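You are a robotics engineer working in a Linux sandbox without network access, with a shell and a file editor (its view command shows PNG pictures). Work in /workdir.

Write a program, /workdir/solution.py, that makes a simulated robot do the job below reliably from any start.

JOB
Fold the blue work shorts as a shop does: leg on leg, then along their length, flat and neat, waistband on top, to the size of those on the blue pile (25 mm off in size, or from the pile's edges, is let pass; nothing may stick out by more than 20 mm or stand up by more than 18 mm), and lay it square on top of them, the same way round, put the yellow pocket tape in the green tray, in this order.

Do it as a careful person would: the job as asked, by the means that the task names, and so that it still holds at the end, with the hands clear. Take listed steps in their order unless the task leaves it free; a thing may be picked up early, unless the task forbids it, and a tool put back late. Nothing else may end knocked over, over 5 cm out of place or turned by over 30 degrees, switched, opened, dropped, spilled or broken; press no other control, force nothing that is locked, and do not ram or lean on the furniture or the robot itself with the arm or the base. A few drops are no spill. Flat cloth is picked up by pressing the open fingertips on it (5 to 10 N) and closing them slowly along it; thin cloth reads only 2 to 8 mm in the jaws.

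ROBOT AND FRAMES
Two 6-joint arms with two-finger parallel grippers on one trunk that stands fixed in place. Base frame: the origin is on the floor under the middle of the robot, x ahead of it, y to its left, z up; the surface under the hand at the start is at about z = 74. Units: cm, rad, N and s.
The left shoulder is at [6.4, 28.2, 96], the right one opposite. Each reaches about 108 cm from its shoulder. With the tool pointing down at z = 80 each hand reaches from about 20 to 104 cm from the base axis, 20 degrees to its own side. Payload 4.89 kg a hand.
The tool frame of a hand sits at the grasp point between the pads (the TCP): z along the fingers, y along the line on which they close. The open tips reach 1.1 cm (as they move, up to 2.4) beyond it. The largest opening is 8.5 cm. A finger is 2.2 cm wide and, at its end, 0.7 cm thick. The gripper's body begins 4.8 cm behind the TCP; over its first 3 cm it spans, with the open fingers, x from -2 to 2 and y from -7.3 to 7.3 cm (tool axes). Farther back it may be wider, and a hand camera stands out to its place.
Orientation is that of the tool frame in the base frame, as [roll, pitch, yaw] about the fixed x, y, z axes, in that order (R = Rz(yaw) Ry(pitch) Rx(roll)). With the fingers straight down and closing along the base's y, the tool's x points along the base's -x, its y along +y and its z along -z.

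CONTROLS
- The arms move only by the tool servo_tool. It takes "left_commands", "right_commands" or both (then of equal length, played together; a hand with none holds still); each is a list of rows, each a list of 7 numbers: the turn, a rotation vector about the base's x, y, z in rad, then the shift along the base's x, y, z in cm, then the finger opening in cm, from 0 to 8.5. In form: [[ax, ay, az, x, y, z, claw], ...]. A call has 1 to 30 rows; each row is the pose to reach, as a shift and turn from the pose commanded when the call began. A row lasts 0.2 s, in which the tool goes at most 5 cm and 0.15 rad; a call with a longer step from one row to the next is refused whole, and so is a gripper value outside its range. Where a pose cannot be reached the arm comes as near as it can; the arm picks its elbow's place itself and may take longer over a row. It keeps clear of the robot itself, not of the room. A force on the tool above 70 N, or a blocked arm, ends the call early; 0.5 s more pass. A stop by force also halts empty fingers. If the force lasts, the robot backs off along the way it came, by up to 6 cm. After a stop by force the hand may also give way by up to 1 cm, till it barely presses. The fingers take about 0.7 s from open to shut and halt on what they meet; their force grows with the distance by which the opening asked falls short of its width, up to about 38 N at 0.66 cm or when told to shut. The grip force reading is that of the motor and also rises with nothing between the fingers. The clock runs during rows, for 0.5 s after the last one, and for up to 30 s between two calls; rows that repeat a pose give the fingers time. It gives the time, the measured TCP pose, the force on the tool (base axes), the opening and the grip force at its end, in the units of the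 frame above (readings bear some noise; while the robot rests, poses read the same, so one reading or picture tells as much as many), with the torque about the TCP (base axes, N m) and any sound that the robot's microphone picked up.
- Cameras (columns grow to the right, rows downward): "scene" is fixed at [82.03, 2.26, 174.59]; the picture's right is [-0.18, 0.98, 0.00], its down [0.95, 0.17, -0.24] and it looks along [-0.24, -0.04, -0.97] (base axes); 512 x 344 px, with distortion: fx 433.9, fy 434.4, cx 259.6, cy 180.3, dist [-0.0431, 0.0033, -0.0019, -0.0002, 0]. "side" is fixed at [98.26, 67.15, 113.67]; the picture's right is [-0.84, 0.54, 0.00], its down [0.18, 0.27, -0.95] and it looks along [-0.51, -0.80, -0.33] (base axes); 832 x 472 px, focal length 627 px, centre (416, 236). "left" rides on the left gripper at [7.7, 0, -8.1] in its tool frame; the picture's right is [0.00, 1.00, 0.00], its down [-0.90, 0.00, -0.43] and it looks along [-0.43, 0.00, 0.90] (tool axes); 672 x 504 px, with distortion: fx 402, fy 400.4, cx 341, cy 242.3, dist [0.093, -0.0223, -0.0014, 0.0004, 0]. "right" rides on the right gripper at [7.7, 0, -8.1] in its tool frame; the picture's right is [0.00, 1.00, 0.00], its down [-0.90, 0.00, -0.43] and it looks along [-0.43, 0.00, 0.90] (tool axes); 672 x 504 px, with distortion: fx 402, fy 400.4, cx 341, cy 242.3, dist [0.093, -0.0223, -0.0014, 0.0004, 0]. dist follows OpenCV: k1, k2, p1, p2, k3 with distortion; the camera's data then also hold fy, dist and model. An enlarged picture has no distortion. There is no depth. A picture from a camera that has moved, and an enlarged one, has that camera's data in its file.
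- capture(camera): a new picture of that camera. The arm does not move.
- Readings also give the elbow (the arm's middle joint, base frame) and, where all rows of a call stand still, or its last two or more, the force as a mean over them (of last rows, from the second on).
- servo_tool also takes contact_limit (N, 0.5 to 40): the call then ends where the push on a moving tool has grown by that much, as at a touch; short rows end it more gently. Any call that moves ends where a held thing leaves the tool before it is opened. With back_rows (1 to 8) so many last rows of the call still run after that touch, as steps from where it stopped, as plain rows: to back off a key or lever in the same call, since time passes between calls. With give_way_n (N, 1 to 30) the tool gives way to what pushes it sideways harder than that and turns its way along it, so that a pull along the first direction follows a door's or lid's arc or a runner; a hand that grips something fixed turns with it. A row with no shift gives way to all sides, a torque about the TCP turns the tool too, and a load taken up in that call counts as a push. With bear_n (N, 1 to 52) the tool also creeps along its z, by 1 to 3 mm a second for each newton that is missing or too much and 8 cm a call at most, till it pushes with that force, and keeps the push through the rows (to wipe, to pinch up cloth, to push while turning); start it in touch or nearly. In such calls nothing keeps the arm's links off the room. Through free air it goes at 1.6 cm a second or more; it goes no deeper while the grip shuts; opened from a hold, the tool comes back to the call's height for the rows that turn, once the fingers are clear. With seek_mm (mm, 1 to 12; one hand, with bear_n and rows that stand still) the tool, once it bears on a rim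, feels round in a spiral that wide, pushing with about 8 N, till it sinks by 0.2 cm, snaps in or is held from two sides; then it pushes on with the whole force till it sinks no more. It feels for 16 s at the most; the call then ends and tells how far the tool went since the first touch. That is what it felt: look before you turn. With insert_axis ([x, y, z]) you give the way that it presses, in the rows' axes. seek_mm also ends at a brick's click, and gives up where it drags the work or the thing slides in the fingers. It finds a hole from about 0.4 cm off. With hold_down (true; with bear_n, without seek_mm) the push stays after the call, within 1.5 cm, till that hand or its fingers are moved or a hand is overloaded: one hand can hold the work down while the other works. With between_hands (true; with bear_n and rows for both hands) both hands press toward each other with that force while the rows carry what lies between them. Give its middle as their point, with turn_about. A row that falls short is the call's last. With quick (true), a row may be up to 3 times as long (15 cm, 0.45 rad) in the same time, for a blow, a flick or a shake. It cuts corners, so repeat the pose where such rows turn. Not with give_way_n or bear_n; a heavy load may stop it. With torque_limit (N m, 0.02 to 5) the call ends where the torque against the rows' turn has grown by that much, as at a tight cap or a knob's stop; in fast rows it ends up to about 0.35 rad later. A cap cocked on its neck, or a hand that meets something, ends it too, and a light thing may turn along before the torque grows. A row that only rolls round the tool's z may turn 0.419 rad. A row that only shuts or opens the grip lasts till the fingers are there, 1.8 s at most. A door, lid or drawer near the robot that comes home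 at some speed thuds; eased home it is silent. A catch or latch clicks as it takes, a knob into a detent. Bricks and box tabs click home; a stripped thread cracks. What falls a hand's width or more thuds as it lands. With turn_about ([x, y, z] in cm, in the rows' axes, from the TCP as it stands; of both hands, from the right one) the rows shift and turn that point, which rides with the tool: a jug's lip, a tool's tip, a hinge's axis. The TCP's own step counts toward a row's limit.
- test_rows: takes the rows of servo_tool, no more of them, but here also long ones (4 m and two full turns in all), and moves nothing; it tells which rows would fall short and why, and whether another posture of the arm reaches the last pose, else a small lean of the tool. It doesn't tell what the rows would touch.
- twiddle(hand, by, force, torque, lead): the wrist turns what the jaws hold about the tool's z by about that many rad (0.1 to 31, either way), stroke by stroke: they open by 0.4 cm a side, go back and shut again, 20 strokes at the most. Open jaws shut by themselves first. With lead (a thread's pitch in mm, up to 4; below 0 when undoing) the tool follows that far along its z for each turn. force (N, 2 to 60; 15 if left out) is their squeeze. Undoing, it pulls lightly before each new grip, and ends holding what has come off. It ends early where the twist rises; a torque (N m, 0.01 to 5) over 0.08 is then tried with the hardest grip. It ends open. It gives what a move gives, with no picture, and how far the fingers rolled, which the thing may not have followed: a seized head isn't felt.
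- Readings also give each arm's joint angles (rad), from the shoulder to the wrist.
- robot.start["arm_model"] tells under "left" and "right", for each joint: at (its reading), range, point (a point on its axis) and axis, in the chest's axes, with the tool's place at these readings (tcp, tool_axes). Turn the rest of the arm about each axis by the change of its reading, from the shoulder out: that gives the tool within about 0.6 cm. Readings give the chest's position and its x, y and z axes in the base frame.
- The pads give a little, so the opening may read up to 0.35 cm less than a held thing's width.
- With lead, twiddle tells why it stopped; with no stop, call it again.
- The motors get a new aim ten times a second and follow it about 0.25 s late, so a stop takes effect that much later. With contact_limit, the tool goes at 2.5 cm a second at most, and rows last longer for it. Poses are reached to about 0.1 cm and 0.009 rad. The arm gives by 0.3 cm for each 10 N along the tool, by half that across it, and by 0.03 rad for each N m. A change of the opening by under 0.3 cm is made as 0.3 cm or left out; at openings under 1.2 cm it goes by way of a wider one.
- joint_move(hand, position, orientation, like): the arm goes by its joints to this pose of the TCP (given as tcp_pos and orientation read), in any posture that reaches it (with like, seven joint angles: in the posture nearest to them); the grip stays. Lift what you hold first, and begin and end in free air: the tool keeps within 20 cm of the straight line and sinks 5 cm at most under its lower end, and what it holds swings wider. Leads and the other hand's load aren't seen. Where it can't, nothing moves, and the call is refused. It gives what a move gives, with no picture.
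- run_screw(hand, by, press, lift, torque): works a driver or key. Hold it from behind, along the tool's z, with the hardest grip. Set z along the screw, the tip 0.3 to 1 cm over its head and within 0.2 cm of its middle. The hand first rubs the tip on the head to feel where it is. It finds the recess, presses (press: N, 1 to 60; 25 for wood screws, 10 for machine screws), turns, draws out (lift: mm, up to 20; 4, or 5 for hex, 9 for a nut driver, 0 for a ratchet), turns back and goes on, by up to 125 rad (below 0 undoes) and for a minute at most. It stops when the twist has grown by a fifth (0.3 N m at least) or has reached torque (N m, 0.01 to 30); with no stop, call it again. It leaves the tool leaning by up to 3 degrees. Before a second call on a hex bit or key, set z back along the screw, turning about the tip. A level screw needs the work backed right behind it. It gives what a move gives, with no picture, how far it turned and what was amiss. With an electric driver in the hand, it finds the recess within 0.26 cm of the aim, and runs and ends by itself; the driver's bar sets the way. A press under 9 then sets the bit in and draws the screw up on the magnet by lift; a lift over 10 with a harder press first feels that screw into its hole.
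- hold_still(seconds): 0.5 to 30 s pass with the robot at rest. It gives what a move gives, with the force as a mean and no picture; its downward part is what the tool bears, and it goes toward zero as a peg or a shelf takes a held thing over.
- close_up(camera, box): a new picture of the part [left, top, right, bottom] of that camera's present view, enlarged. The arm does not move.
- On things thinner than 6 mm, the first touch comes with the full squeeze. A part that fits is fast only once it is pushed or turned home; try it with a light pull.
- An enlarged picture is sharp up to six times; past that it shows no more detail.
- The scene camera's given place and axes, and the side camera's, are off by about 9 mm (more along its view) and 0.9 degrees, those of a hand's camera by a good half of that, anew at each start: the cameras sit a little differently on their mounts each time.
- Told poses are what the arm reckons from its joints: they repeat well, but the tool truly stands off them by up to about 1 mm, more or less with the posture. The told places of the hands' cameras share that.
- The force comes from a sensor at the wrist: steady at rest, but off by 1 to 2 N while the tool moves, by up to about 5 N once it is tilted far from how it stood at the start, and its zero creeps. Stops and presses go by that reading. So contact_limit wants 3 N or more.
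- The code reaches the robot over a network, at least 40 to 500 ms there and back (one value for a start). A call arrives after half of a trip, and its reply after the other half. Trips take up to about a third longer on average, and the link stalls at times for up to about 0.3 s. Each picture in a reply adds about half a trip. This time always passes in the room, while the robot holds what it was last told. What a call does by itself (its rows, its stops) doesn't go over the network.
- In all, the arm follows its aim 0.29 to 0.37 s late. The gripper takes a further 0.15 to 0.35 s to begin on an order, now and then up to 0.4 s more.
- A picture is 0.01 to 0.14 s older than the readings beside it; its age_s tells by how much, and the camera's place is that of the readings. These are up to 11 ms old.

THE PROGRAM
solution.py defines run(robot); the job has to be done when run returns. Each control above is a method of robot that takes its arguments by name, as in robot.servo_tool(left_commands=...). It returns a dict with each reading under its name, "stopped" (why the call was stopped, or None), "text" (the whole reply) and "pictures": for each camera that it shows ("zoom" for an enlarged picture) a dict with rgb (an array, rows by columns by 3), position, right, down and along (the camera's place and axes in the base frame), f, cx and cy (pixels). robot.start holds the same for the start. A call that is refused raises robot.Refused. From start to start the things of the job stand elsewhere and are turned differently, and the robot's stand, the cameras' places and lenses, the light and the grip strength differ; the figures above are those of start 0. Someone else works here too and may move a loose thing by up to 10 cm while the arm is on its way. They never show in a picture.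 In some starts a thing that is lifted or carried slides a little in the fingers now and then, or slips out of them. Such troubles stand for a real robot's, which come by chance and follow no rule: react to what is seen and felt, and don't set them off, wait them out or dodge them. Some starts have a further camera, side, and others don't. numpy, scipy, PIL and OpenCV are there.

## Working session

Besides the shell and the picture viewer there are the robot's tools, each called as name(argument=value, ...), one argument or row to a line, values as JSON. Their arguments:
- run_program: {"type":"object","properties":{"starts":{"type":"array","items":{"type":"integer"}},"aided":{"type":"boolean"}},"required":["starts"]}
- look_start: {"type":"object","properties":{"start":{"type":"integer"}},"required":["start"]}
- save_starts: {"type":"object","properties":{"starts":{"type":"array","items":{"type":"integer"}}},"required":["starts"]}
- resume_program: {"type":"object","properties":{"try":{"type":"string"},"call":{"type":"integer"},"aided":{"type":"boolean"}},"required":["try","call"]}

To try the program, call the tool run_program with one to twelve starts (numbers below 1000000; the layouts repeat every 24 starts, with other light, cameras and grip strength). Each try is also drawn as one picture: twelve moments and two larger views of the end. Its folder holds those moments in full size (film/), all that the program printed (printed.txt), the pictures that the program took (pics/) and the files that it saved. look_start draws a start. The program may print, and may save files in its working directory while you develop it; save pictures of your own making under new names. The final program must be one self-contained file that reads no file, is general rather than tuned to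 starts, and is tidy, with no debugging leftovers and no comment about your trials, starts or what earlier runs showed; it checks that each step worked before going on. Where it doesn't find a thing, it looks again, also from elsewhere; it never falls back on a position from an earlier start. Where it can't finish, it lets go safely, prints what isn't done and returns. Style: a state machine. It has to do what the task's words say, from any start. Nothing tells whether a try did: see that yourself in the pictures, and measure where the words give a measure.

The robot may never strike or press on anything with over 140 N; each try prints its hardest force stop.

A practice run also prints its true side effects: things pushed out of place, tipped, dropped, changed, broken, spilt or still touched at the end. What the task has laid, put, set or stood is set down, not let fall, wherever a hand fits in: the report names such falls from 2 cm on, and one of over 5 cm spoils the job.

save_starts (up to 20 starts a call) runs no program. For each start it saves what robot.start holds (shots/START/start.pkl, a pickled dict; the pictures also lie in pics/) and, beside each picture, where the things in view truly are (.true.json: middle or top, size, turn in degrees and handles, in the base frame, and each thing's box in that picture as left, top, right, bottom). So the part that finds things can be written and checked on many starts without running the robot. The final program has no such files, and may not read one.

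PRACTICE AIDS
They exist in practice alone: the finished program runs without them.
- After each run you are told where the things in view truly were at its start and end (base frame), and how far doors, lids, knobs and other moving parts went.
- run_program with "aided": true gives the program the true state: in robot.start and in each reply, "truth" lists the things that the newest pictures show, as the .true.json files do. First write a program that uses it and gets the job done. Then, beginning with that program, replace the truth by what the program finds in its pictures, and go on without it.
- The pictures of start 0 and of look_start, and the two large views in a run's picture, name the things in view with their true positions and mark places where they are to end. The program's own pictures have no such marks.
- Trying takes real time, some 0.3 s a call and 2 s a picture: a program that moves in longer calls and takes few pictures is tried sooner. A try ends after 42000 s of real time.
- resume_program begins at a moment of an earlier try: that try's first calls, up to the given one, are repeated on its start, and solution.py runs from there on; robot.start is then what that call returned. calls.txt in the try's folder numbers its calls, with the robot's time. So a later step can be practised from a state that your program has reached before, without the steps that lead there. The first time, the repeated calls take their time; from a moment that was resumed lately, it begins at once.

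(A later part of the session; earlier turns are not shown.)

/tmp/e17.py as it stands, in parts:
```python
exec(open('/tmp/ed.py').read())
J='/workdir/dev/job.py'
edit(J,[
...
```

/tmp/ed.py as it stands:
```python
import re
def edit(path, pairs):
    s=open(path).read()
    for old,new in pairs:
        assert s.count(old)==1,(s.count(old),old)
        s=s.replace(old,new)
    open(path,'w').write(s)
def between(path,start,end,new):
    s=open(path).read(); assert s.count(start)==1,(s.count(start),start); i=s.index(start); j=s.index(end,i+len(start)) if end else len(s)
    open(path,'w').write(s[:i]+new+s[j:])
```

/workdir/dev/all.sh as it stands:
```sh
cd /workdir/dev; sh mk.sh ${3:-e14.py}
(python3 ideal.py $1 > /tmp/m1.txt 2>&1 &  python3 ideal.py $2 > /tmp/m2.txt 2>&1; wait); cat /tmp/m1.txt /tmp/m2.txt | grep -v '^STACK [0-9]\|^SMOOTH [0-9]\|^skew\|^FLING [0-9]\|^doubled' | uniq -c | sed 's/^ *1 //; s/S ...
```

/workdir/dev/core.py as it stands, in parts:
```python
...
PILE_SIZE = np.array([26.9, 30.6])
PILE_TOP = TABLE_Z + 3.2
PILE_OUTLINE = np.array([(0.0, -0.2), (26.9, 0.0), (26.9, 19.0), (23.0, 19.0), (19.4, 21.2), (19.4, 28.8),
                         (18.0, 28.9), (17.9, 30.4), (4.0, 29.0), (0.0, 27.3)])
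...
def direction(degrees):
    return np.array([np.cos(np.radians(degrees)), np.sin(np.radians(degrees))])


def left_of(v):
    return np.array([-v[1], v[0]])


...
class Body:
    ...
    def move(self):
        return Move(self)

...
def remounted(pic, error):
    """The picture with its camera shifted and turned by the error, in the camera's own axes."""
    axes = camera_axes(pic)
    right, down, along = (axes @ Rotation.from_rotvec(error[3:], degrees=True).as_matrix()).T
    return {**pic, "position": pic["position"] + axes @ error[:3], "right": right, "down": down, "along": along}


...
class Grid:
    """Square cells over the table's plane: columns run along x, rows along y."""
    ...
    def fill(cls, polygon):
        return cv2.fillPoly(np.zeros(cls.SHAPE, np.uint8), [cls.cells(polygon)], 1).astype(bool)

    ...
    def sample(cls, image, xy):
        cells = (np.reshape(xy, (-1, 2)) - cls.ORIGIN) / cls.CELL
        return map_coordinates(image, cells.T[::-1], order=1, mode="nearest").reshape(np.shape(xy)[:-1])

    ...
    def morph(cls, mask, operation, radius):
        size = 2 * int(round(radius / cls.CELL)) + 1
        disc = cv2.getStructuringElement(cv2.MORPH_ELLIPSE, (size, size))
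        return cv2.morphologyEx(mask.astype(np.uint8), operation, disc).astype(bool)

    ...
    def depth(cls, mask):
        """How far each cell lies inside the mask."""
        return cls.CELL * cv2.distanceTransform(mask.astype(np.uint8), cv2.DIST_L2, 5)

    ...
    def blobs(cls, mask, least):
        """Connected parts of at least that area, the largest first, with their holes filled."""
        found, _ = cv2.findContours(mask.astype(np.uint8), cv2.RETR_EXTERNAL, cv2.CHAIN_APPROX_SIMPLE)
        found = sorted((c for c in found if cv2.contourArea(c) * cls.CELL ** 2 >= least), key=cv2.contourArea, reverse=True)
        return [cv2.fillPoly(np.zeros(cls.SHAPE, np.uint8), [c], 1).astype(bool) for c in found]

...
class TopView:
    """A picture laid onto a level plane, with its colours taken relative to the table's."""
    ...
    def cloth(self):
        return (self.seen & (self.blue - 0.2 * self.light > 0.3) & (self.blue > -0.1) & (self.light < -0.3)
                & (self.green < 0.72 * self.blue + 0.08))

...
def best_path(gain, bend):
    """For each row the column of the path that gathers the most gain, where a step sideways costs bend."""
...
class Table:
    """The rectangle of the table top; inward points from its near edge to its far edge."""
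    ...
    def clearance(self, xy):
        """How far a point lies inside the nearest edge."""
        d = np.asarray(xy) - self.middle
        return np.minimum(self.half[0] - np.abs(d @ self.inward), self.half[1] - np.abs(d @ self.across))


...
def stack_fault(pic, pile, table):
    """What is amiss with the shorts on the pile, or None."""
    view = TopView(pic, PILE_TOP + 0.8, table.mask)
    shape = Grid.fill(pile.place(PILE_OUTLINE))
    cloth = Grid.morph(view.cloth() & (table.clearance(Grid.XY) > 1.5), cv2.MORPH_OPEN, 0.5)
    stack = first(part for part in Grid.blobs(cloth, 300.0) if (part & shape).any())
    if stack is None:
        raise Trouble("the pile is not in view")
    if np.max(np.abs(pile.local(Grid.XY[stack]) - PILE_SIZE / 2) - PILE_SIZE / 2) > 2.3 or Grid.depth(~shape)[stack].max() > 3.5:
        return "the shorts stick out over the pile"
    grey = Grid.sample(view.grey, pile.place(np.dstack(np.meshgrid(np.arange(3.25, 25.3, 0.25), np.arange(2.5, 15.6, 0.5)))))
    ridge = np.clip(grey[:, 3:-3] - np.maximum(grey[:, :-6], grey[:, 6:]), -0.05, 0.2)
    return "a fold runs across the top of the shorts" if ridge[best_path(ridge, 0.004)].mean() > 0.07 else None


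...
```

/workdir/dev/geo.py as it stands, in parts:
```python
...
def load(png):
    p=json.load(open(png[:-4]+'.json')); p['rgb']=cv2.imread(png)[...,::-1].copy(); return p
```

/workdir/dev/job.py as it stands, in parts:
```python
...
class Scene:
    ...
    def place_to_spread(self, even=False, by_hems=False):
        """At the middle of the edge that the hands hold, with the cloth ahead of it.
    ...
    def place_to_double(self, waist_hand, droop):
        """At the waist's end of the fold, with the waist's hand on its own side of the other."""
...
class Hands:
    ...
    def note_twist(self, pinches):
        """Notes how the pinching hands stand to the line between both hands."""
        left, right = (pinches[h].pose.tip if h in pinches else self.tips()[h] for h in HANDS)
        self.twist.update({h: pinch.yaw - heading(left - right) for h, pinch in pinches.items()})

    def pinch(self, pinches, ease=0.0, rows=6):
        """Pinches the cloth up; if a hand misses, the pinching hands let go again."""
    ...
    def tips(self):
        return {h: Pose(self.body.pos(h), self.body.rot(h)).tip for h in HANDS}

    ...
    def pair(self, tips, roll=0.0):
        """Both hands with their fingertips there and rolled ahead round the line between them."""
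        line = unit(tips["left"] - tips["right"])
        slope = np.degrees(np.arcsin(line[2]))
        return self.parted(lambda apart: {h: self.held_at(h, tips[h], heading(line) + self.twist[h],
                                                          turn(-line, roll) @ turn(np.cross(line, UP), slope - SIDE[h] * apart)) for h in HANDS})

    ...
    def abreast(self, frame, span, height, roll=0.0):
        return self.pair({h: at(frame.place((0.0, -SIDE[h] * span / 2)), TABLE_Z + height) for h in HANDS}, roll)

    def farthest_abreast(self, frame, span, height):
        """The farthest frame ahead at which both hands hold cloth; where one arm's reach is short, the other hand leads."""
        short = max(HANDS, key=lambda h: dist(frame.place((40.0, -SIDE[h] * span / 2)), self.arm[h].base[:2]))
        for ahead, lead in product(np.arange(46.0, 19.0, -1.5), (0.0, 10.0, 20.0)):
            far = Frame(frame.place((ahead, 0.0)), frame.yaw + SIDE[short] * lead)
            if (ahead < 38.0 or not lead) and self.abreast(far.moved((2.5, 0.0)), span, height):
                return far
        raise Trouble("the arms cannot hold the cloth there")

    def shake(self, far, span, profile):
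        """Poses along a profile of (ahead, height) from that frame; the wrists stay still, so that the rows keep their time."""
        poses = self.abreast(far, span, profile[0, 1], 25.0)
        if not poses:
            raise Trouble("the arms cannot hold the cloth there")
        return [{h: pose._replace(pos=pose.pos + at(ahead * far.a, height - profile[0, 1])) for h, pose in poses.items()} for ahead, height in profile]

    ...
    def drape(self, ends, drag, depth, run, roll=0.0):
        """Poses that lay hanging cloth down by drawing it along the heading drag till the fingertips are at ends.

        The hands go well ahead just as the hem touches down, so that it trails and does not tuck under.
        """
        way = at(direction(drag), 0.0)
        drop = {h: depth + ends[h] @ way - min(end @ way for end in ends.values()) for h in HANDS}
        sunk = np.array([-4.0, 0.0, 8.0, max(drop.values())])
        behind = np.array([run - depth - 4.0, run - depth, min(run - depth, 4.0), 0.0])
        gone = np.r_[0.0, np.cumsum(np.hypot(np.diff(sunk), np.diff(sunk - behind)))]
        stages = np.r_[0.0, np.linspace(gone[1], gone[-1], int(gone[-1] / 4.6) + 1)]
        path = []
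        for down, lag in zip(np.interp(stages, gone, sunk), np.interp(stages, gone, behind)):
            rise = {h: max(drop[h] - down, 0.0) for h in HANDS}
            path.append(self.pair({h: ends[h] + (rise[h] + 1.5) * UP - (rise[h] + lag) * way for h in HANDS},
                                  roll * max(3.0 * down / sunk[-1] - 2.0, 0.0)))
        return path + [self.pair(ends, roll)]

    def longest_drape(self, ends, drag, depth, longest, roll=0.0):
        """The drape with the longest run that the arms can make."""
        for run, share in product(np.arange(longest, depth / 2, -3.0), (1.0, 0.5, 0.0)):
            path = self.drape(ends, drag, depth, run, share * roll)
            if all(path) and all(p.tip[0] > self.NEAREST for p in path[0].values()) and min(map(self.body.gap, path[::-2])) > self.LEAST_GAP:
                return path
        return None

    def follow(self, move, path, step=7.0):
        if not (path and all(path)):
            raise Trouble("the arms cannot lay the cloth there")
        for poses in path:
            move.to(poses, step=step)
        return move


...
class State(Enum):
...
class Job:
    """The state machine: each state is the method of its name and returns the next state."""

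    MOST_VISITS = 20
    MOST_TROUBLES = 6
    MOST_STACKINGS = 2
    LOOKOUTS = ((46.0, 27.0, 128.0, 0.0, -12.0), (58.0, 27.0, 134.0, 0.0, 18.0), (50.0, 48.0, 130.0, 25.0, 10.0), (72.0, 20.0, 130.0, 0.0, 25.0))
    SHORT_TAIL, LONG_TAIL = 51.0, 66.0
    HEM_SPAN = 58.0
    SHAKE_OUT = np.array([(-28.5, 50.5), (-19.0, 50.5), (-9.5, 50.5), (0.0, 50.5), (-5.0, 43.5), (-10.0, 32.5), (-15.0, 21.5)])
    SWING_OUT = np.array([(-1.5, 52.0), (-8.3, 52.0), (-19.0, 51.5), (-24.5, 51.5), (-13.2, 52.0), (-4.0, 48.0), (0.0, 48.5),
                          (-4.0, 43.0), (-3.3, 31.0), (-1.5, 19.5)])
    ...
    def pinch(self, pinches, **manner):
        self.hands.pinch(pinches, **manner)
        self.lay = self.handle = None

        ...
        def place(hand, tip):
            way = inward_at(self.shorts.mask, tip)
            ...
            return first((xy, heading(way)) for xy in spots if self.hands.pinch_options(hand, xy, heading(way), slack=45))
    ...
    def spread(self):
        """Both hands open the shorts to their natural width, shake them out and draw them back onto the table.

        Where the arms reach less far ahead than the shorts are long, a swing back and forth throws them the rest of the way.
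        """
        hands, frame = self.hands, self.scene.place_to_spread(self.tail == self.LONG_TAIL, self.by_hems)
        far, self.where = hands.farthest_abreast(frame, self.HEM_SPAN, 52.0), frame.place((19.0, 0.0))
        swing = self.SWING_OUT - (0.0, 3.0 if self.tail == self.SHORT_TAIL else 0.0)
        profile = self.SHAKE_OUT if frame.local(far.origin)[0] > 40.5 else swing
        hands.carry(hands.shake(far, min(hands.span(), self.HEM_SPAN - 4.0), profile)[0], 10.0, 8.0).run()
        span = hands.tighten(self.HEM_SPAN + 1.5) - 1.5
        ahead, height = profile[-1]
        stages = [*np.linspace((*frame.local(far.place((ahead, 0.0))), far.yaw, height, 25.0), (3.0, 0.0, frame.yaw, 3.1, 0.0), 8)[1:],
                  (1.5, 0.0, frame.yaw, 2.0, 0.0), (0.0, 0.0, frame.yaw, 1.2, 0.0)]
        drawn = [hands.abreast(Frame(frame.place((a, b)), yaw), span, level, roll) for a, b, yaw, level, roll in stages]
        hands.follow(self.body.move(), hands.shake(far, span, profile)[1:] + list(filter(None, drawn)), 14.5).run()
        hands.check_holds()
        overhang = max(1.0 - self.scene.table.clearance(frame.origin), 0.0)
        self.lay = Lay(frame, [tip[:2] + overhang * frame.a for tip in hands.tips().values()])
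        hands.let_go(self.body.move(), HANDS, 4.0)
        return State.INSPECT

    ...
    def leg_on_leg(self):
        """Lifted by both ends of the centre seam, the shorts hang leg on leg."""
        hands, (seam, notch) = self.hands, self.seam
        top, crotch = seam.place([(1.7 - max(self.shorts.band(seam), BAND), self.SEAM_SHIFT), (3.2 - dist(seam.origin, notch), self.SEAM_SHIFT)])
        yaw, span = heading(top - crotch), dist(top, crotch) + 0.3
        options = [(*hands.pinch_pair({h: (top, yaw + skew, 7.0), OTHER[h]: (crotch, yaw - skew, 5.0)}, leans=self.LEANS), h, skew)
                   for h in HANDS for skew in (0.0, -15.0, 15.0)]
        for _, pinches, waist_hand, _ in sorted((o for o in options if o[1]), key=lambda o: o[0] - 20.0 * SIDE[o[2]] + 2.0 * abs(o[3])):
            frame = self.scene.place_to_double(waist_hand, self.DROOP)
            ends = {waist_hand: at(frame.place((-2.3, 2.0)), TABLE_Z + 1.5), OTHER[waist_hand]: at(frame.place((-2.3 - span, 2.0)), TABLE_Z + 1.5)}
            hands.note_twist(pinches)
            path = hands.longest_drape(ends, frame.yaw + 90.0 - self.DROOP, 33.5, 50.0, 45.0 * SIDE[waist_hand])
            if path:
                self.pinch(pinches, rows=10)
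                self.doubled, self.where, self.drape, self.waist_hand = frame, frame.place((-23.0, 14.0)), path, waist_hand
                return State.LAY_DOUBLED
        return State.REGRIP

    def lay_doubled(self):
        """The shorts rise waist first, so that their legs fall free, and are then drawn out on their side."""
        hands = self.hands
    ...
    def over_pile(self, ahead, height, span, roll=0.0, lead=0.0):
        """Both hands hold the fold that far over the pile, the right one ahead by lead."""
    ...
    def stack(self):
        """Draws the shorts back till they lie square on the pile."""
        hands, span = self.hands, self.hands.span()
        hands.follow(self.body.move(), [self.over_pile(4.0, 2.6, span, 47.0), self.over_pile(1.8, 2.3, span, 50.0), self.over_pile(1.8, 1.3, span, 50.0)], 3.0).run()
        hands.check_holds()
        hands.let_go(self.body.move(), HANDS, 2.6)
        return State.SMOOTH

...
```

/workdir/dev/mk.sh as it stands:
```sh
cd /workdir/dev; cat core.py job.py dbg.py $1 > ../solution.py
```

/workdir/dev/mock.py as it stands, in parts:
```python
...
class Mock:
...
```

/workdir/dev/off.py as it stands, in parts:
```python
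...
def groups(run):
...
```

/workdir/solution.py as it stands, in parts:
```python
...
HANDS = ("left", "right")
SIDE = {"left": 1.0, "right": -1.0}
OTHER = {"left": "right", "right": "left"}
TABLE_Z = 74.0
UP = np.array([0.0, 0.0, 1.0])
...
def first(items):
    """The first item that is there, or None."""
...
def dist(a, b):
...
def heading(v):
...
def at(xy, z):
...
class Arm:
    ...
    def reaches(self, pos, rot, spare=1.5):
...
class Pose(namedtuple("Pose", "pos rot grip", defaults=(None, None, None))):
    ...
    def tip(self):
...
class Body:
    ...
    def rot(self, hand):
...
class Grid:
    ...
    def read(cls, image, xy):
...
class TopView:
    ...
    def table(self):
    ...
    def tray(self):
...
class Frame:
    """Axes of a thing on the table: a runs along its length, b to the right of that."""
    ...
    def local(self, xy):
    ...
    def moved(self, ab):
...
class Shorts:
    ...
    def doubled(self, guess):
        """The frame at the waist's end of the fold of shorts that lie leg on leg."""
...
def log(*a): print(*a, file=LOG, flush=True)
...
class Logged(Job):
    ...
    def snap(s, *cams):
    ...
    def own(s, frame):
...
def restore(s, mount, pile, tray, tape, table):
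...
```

```bash
cd /workdir/dev; cat > /tmp/e18.py <<'E'
exec(open('/tmp/ed.py').read())
J='/workdir/dev/job.py'
edit(J,[
('''    def farthest_abreast(self, frame, span, height):
        """The farthest frame ahead at which both hands hold cloth; where one arm's reach is short, the other hand leads."""
        short = max(HANDS, key=lambda h: dist(frame.place((40.0, -SIDE[h] * span / 2)), self.arm[h].base[:2]))
''','''    def farthest_abreast(self, frame, spans, height):
        """The farthest frame ahead at which both hands hold cloth at each span; where one arm's reach is short, the other hand leads."""
        short = max(HANDS, key=lambda h: dist(frame.place((40.0, -SIDE[h] * max(spans) / 2)), self.arm[h].base[:2]))
'''),
('''            if (ahead < 38.0 or not lead) and self.abreast(far.moved((2.5, 0.0)), span, height):
''','''            if (ahead < 38.0 or not lead) and all(self.abreast(far.moved((2.5, 0.0)), span, height) for span in spans):
'''),
('''        poses = self.abreast(far, span, profile[0, 1], 25.0)
''','''        poses = first(self.abreast(far, span, profile[0, 1], roll) for roll in (25.0, 12.0, 0.0))
'''),
('''        far, self.where = hands.farthest_abreast(frame, self.HEM_SPAN, 52.0), frame.place((19.0, 0.0))
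''','''        span, self.where = min(hands.span(), self.HEM_SPAN - 4.0), frame.place((19.0, 0.0))
        far = hands.farthest_abreast(frame, (span, self.HEM_SPAN), 52.0)
'''),
('''hands.shake(far, min(hands.span(), self.HEM_SPAN - 4.0), profile)[0]''','''hands.shake(far, span, profile)[0]'''),
('''        """Poses that lay hanging cloth down by drawing it along the heading drag till the fingertips are at ends.
''','''        """Poses that lay hanging cloth down by drawing it along the heading drag till the fingertips are at ends, or None.
'''),
('''        path = []
        for down, lag in zip(np.interp(stages, gone, sunk), np.interp(stages, gone, behind)):
            rise = {h: max(drop[h] - down, 0.0) for h in HANDS}
            path.append(self.pair({h: ends[h] + (rise[h] + 1.5) * UP - (rise[h] + lag) * way for h in HANDS},
                                  roll * max(3.0 * down / sunk[-1] - 2.0, 0.0)))
        return path + [self.pair(ends, roll)]
''','''        path = [self.pair(ends, roll)]
        for down, lag in zip(np.interp(stages[::-1], gone, sunk), np.interp(stages[::-1], gone, behind)):
            if not path[0]:
                break
            rise = {h: max(drop[h] - down, 0.0) for h in HANDS}
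            path.insert(0, self.pair({h: ends[h] + (rise[h] + 1.5) * UP - (rise[h] + lag) * way for h in HANDS},
                                     roll * max(3.0 * down / sunk[-1] - 2.0, 0.0)))
        return path if path[0] else None
'''),
('''            if all(path) and all(p.tip[0] > self.NEAREST''','''            if path and all(p.tip[0] > self.NEAREST'''),
('''            frame = self.scene.place_to_double(waist_hand, self.DROOP)
            ends = {waist_hand: at(frame.place((-2.3, 2.0)), TABLE_Z + 1.5), OTHER[waist_hand]: at(frame.place((-2.3 - span, 2.0)), TABLE_Z + 1.5)}
            hands.note_twist(pinches)
            path = hands.longest_drape(ends, frame.yaw + 90.0 - self.DROOP, 33.5, 50.0, 45.0 * SIDE[waist_hand])
            if path:
                self.pinch(pinches, rows=10)
                self.doubled, self.where, self.drape, self.waist_hand = frame, frame.place((-23.0, 14.0)), path, waist_hand
                return State.LAY_DOUBLED
''','''            hands.note_twist(pinches)
            best = self.scene.place_to_double(waist_hand, self.DROOP)
            for frame in (best.moved((-nearer, nearer)) for nearer in (0.0, 2.0, 4.0)):
                ends = {h: at(frame.place((-2.3 - back, 2.0)), TABLE_Z + 1.5) for h, back in ((waist_hand, 0.0), (OTHER[waist_hand], span))}
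                path = hands.longest_drape(ends, frame.yaw + 90.0 - self.DROOP, 33.5, 50.0, 45.0 * SIDE[waist_hand])
                if path:
                    self.pinch(pinches, rows=10)
                    self.doubled, self.where, self.drape, self.waist_hand = frame, frame.place((-23.0, 14.0)), path, waist_hand
                    return State.LAY_DOUBLED
'''),
])
E
python3 /tmp/e18.py; cp e17.py e18.py; sh mk.sh e18.py
cat > fz1.py <<'E'
"""planner fuzz over layouts: spread plans for any grip, doubling plans for seams near the usual place"""
import sys,time
sys.path.insert(0,'/workdir/dev')
from mock import *
os.makedirs('/tmp/mock/x',exist_ok=True); os.chdir('/tmp/mock/x')
spec=importlib.util.spec_from_file_location('sol','/workdir/solution.py'); sol=importlib.util.module_from_spec(spec); spec.loader.exec_module(sol)
globals().update({k:v for k,v in vars(sol).items() if not k.startswith('__')})
class Stop(Exception): pass
rng=np.random.default_rng(0)
for n in map(int,sys.argv[1].split(',')):
    m=Mock(n,None,()); j=Job(m); H=j.hands; sc=j.scene
    T=Frame(m.table.mean(0),heading(m.table[1]-m.table[0]))
    restore(j,{},(m.pile.origin,m.pile.yaw),(m.tray.origin,m.tray.yaw),m.tray.origin+18*T.b,(T.origin,T.yaw,[30.8,55]))
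    out=[]
    for even,hems in ((False,False),(True,True),(True,False)):
        f=sc.place_to_spread(even,hems); R=[]
        for span in (12,22,30,38,46,54):
            H.twist={h:rng.uniform(-180,180) for h in HANDS}
            try:
                far=H.farthest_abreast(f,(span,58.),52.); prof=j.SHAKE_OUT if f.local(far.origin)[0]>40.5 else j.SWING_OUT-(0,0 if even else 3)
                for s in (span,span-.5,(span+58)/2,58.): P=H.shake(far,s,prof)
                bad=sum(not H.arm[h].reaches(p[h].pos,p[h].rot,0.) for p in P for h in HANDS)
                R.append('%.0f%s%s'%(f.local(far.origin)[0],'/%.0f'%(far.yaw-f.yaw) if far.yaw!=f.yaw else '','!%d'%bad if bad else ''))
            except Trouble: R.append('FAIL')
        out.append(' '.join(R))
    f=sc.place_to_spread(True,True); D=[]
    def stop(*a,**k): D.append('t%d'%max(round(np.degrees(np.arccos(min(1,-p.pose.rot[2,2])))) for p in a[0].values()))
    j.pinch=stop; j.shorts=type('S',(),{'band':lambda s,x:4.2})()
    t=time.process_time()
    for da,db,dy in ((36,3,-5),(33,5,-10),(39,0,3),(36,-3,0)):
        seam=Frame(f.place((da,db)),f.yaw+dy); j.seam=seam,seam.place((-28.3,0)); r=j.leg_on_leg()
        D[-1:]=[D[-1]+j.waist_hand[0].upper()+'%s run%.0f'%(np.round(j.doubled.origin).astype(int).tolist(),min(dist(j.drape[0][h].tip[:2],j.drape[-1][h].tip[:2]) for h in HANDS))] if r is State.LAY_DOUBLED else D[-1:]+['NONE']
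    print(n,' | '.join(out),'||',' '.join(D),'cpu %.1f'%((time.process_time()-t)/4),flush=True)
E
(python3 fz1.py 14,2,20,9,23,5,0,1,3,4,6,7 > /tmp/f1.txt 2>&1 & python3 fz1.py 8,10,11,12,13,15,16,17,18,19,21,22 > /tmp/f2.txt 2>&1; wait); cat /tmp/f1.txt /tmp/f2.txt
```

```text
14 36/-20 37/-10 38 40 42 43 | 37 40 43 44 46 46 | 32/-20 37/-20 37/-10 38 40 42 || t10L[105, 30] run50 t10L[105, 30] run50 t10L[105, 30] run50 t10L[105, 30] run50 cpu 1.4
2 31/-20!2 32/-10 36/-10 37/-10 37/-10 37 | 36/-10 37/-10 39 40 42 42 | 28/-20 32/-20 34/-10 37/-10 37/-10 37/-10 || t10L[97, 32] run50 t10L[97, 32] run50 t10L[97, 32] run50 t10L[97, 32] run50 cpu 0.9
20 37/-10 38 40 42 43 44 | 40 43 44 46 46 46 | 36/-20 37/-10!1 38 40 42 43 || t10L[105, 30] run50 t10L[105, 30] run50 t10L[105, 30] run50 t10L[105, 30] run50 cpu 0.9
9 38 40 43 43 44 46 | 37/-10 37 38 40 40 42 | 37/-10 38 40 42 43 44 || t5L[105, 22] run50 t10L[105, 22] run50 t10L[105, 22] run50 t10L[105, 22] run50 cpu 1.0
23 43 44 46 46 46 46 | 37/-10 37 38 40 40 42 | 37 38 40 43 43 44 || t5L[103, 26] run50 t10L[103, 26] run50 t10L[103, 26] run50 t10L[103, 26] run50 cpu 1.3
5 40 42 43 44 46 46 | 37/-10 37 38 40 40 42 | 37/-10 38 40 42 43 44 || t5L[105, 26] run50 t10L[105, 26] run50 t10L[105, 26] run50 t10L[105, 26] run50 cpu 1.0
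0 43 46 46 46 46 46 | 43 46 46 46 46 46 | 38 42 44 46 46 46 || t10L[99, 28] run50 t10L[99, 28] run50 t5L[99, 28] run50 t10L[99, 28] run50 cpu 1.2
1 46 46 46 46 46 46 | 44 46 46 46 46 46 | 40 43 44 46 46 46 || t10L[99, 20] run50 t10L[99, 20] run50 t10L[99, 20] run50 t10L[99, 20] run50 cpu 0.9
3 46 46 46 46 46 46 | 46 46 46 46 46 46 | 46 46 46 46 46 46 || t10L[95, 26] run50 t10L[95, 26] run50 t10L[95, 26] run50 t10L[95, 26] run50 cpu 1.1
4 38 42 43 44 46 46 | 37 40 43 44 46 46 | 37/-10 38 42 43 44 46 || t10L[101, 30] run50 t10L[101, 30] run50 t10L[101, 30] run50 t10L[101, 30] run50 cpu 0.8
6 46 46 46 46 46 46 | 46 46 46 46 46 46 | 46 46 46 46 46 46 || t10L[79, 36] run44 t10L[79, 36] run44 t10L[79, 36] run44 t10L[79, 36] run44 cpu 1.7
7 31/20 31/20 31/20 31/20 31/20 31/20!2 | 35/20 35/20 35/20 35/20!3 35/20!3 35/20 | 32/20 32/20 32/20 32/20 32/20 32/20 || t0R[105, -10] run50 t0R[105, -10] run50 t20R[105, -10] run50 t25R[105, -10] run50 cpu 0.9
8 31/20 31/20 31/20!1 31/20 31/20 31/20 | 34/20 34/20 34/20 34/20 34/20 34/20 | 28/20 28/20!1 28/20 28/20 28/20 28/20 || t0R[105, -10] run50 t0R[105, -10] run50 t10R[105, -10] run50 t20R[105, -10] run50 cpu 1.1
10 44 46 46 46 46 46 | 44 46 46 46 46 46 | 40 43 44 46 46 46 || t10L[99, 24] run50 t10L[99, 24] run50 t10L[99, 24] run50 t10L[99, 24] run50 cpu 1.3
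11 46 46 46 46 46 46 | 46 46 46 46 46 46 | 46 46 46 46 46 46 || t10L[89, 22] run50 t10L[89, 22] run50 t10L[89, 22] run50 t10L[89, 22] run50 cpu 0.9
12 46 46 46 46 46 46 | 46 46 46 46 46 46 | 46 46 46 46 46 46 || t10L[95, 26] run50 t10L[95, 26] run50 t10L[95, 26] run50 t10L[95, 26] run50 cpu 1.1
13 46 46 46 46 46 46 | 46 46 46 46 46 46 | 46 46 46 46 46 46 || t10L[95, 26] run50 t10L[95, 26] run50 t10L[95, 26] run50 t10L[95, 26] run50 cpu 1.1
15 42 44 46 46 46 46 | 42 44 46 46 46 46 | 38 42 44 46 46 46 || t10L[99, 30] run50 t10L[99, 30] run50 t10L[99, 30] run50 t10L[99, 30] run50 cpu 1.3
16 46 46 46 46 46 46 | 44 46 46 46 46 46 | 40 43 44 46 46 46 || t10L[99, 22] run50 t10L[99, 22] run50 t10L[99, 22] run50 t10L[99, 22] run50 cpu 1.1
17 46 46 46 46 46 46 | 44 46 46 46 46 46 | 44 46 46 46 46 46 || t10L[95, 34] run50 t10L[95, 34] run50 t10L[95, 34] run50 t10L[95, 34] run50 cpu 0.9
18 38 42 43 44 46 46 | 37 40 43 44 46 46 | 37/-20 37 40 42 44 46 || t10L[101, 30] run50 t10L[101, 30] run50 t10L[101, 30] run50 t10L[101, 30] run50 cpu 0.9
19 46 46 46 46 46 46 | 46 46 46 46 46 46 | 46 46 46 46 46 46 || t10L[95, 26] run50 t10L[95, 26] run50 t10L[95, 26] run50 t10L[95, 26] run50 cpu 1.2
21 46 46 46 46 46 46 | 46 46 46 46 46 46 | 46 46 46 46 46 46 || t10L[89, 30] run50 t10L[89, 30] run50 t10L[89, 30] run50 t10L[89, 30] run50 cpu 0.9
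22 38 42 44 46 46 46 | 38 42 44 46 46 46 | 37 40 42 44 46 46 || t10L[99, 30] run50 t10L[99, 30] run50 t10L[99, 30] run50 t10L[99, 30] run50 cpu 0.9
```

```bash
cd /workdir/dev; sed -i 's/    MOST_VISITS = 20/    MOST_VISITS = 15/' job.py; cat > e18.py <<'E'
class Dev(Logged):
    CAP = 260.0
    MOST_STACKINGS = 1
    def __init__(s, robot):
        super().__init__(robot); old = s.hands.check_holds; s.n = 0
        def check(hands=HANDS):
            if s.spy.tag == 'LAY_DOUBLED' and s.hands.tips()['left'][2] > 90: s.snap('side', 'scene')
            old(hands)
        s.hands.check_holds = check
    def step(s, state):
        if state in (State.FOLD, State.FLING, State.STACK, State.SMOOTH, State.LAY_DOUBLED, State.CHECK_LEGS, State.LEG_ON_LEG): s.CAP += 14
        if s.visits[State.UNSTACK] and state is State.LEG_ON_LEG: print('unstack test over'); return State.GIVE_UP
        nxt = super().step(state)
        if state is State.FOLD: log('skew', s.skew); print('skew %.1f' % s.skew)
        if state in (State.FLING, State.STACK, State.SMOOTH): log('on pile', s.own(s.scene.pile)); print(state.name, s.swings, nxt.name, s.own(s.scene.pile)[:120])
        if state is State.STACK: s.snap('scene', 'side')
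        if state is State.CHECK_LEGS: print('doubled', nxt.name, s.own(s.doubled)[:120])
        if state is State.CHECK_STACK:
            log('truth', s.spy.truth); s.snap('side')
            if s.layout in (1, 4) and s.spy.last['time'] < 230: s.CAP = s.spy.last['time'] + 60; return State.UNSTACK
        return nxt
def run(robot): Dev(robot).run()
E
sh mk.sh e18.py; cat > /tmp/t22.py <<'E'
import sys,time
sys.path.insert(0,'/workdir/dev')
from mock import *
spec=importlib.util.spec_from_file_location('sol','/workdir/solution.py'); os.makedirs('/tmp/mock/x',exist_ok=True); os.chdir('/tmp/mock/x'); sol=importlib.util.module_from_spec(spec); spec.loader.exec_module(sol)
globals().update({k:v for k,v in vars(sol).items() if not k.startswith('__')})
m=Mock(14,None,()); j=Job(m); hands=j.hands
restore(j,{},([80.4,-8.9],2.5),([65.4,-26],90.),[64,-45.5],([88.1,3.7],0.22,[30.8,55]))
j.seam=Frame([89.9,13.],-8.578),np.array([62.3,17.1]); j.pinch=lambda *a,**k:None; j.shorts=type('S',(),{'band':lambda s,x:5.8})()
t=time.process_time(); print(j.leg_on_leg(),j.waist_hand,j.doubled.origin,j.doubled.yaw,time.process_time()-t,[round(np.degrees(np.arccos(-p['right'].rot[2,2]))) for p in j.drape],[round(p['right'].tip[2]) for p in j.drape])
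E
python3 /tmp/t22.py; cat > s26.py <<'E'
"""margins of the stack check"""
import sys,glob,pickle,re
sys.path.insert(0,'/workdir/dev')
from core import *
for d in sorted(sum([glob.glob(f'/workdir/runs/{r}_*') for r in sys.argv[1].split(',')],[])):
    L=open(d+'/log.txt').read()
    for n in re.findall(r'#(\d+) capture right CHECK_STACK',L):
        p=pickle.load(open(d+'/cap%03d.pkl'%int(n),'rb')); p['rgb']=cv2.imdecode(p['rgb'],1); p=remounted(p,p['mounting']); p['hidden']=np.zeros(p['rgb'].shape[:2],bool)
        q=re.findall(r'lacks.* pile \[(.*?)\] (\S+)',L)[-1]; pile=Frame([float(x) for x in q[0].split()],float(q[1]))
        q=re.search(r'table \[(.*?)\] (\S+) \[(.*?)\]',L).groups(); t=Table.__new__(Table); t.middle,t.yaw,t.half=np.array(q[0].split(),float),float(q[1]),np.array(q[2].split(),float); t.inward=direction(t.yaw); t.across=left_of(t.inward); t.mask=t.clearance(Grid.XY)>0
        view=TopView(p,PILE_TOP+0.8,t.mask); shape=Grid.fill(pile.place(PILE_OUTLINE)); cloth=Grid.morph(view.cloth()&(t.clearance(Grid.XY)>1.5),cv2.MORPH_OPEN,0.5)
        stack=first(part for part in Grid.blobs(cloth,300.) if (part&shape).any()); ab=pile.local(Grid.XY[stack])
        grey=Grid.sample(view.grey,pile.place(np.dstack(np.meshgrid(np.arange(3.25,25.3,.25),np.arange(2.5,15.6,.5))))); ridge=np.clip(grey[:,3:-3]-np.maximum(grey[:,:-6],grey[:,6:]),-.05,.2)
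        print(d[-12:],'near/left',np.round(-ab.min(0),1),'far/right',np.round(ab.max(0)-PILE_SIZE,1),'outline %.1f'%Grid.depth(~shape)[stack].max(),'ridge %.3f'%ridge[best_path(ridge,.004)].mean(),stack_fault(p,pile,t))
E
python3 s26.py 017,018,020
```

```text
State.LAY_DOUBLED left [101.  30.] 0.0 4.054606515 [42, 42, 42, 42, 42, 42, 42, 42, 42, 42, 42, 42, 42, 47, 54, 49, 45, 48, 57, 57] [114, 110, 109, 107, 105, 104, 102, 99, 96, 93, 89, 86, 83, 80, 77, 77, 77, 77, 78, 78]
017_start107 near/left [-0.1 -0.2] far/right [ 0.7 -0.7] outline 3.0 ridge 0.037 None
017_start109 near/left [ 0.7 -0.1] far/right [ 1.6 -0.1] outline 1.6 ridge 0.042 None
/017_start96 near/left [ 0.2 -0. ] far/right [ 1.6 -1. ] outline 2.4 ridge 0.024 None
/017_start99 near/left [0.5 0.2] far/right [1.3 0.4] outline 2.2 ridge 0.025 None
018_start110 near/left [0.6 0. ] far/right [2.1 0.2] outline 3.9 ridge 0.012 the shorts stick out over the pile
018_start125 near/left [0.5 1.3] far/right [ 2.6 -0.7] outline 2.5 ridge 0.034 the shorts stick out over the pile
/018_start98 near/left [0.7 0.4] far/right [ 1.7 -0.9] outline 1.6 ridge 0.044 None
020_start123 near/left [0.3 0.3] far/right [ 0.8 -0.5] outline 1.8 ridge 0.028 None
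020_start126 near/left [ 1.3 -0. ] far/right [ 0.  -0.4] outline 1.2 ridge 0.023 None
020_start127 near/left [1.6 0.5] far/right [0.2 0.5] outline 1.6 ridge 0.032 None
020_start152 near/left [1.9 0.7] far/right [0.7 0. ] outline 1.9 ridge 0.034 None
```

```bash
cd /workdir/dev; sh all.sh 14,1,7 2,20,4 e18.py
```

```text
.. REGRIP SPREAD INSPECT OK t 215
## layout 14 reach 18.0 | spread [61. 20.] 0 over -4 | spread [53. 22.] 0 over 4 | run50 | tilt [0, 10] | double [105.  32.] 0 hem [1.5 1.5] | tilt [0, 0] | lanes 11 11
unstack test over
Not done: put the tape in the tray
.. REGRIP SPREAD INSPECT LEG_ON_LEG LAY_DOUBLED CHECK_LEGS FOLD FLING STACK SMOOTH CHECK_STACK UNSTACK TAKE_TAIL SPREAD INSPECT t 245
## layout 1 reach 12.0 | spread [55.  2.] 0 over -3 | spread [53. 10.] 0 over -1 | run50 | tilt [10, 20] | double [99. 22.] 5 hem [1.4 3.5] | tilt [0, 0] | lanes 11 11 | spread [55. 14.] 0 over -3
.. REGRIP SPREAD INSPECT OK t 221
## layout 7 reach 20.0 | spread [71. 18.] -45 over -5 | spread [69. 22.] -50 over -1 | run50 | tilt [0, 20] | double [103.  -6.] -55 hem [-1.7 -5.9] | tilt [0, 0] | lanes 0 0 | WARN STOW_TAPE ['call 99 row 1 gap -3.9', 'call 99 row 2 gap -3.9']
.. REGRIP SPREAD INSPECT OK t 219
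## layout 2 reach 20.0 | spread [65. 18.] -0 over -3 | spread [57. 18.] 5 over 5 | run50 | tilt [10, 20] | double [97. 34.] 5 hem [-10.8  -8.6] | tilt [0, 0] | lanes 0 0
.. REGRIP SPREAD INSPECT OK t 218
## layout 20 reach 20.0 | spread [61. 18.] 0 over -4 | spread [53. 18.] 0 over 4 | run50 | tilt [5, 10] | double [105.  32.] 0 hem [1.5 1.5] | tilt [0, 0] | lanes 0 0
unstack test over
Not done: put the tape in the tray
.. REGRIP SPREAD INSPECT LEG_ON_LEG LAY_DOUBLED CHECK_LEGS FOLD FLING STACK SMOOTH CHECK_STACK UNSTACK TAKE_TAIL SPREAD INSPECT t 243
## layout 4 reach 20.0 | spread [55. 18.] -0 over -3 | spread [53. 22.] -0 over -1 | run50 | tilt [0, 10] | double [99. 38.] 5 hem [1.3 3.5] | tilt [0, 0] | lanes 0 0 | spread [55. 22.] -0 over -3
```

```bash
cd /workdir/dev; python3 - <<'E'
exec(open('/tmp/ed.py').read())
edit('/workdir/dev/job.py',[('for nearer in (0.0, 2.0, 4.0))','for nearer in (0.0, 2.0, 4.0, 6.0))'),
('''        hands.follow(self.body.move(), [self.over_pile(4.0, 2.6, span, 47.0), self.over_pile(1.8, 2.3, span, 50.0), self.over_pile(1.8, 1.3, span, 50.0)], 3.0).run()
''','''        stages = (4.0, 2.6, 47.0), (2.1, 2.3, 50.0), (2.1, 1.3, 50.0)
        hands.follow(self.body.move(), [self.over_pile(ahead, height, span, roll) for ahead, height, roll in stages], 3.0).run()
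''')])
edit('/workdir/dev/core.py',[('- PILE_SIZE / 2) > 2.3 or','- PILE_SIZE / 2) > 2.5 or')])
E
sh all.sh 6 9 e18.py; cp core.py core_e18.py; cp job.py job_e18.py
```

```text
.. REGRIP SPREAD INSPECT OK t 204
## layout 6 reach 20.0 | spread [37. 12.] 0 over -15 | spread [37. 12.] 0 over -15 | run44 | tilt [0, 10] | double [79. 40.] 10 hem [12.2 16.4] | tilt [0, 0] | lanes 9 9 | WARN STACK ['call 76 row 5 right unreachable [ 47. -48.  82.]']
.. REGRIP SPREAD INSPECT OK t 215
## layout 9 reach 20.0 | spread [59. 10.] 0 over -2 | spread [57. 12.] 10 over -0 | run50 | tilt [10, 20] | double [105.  22.] 0 hem [1.6 1.6] | tilt [0, 0] | lanes 11 11
```

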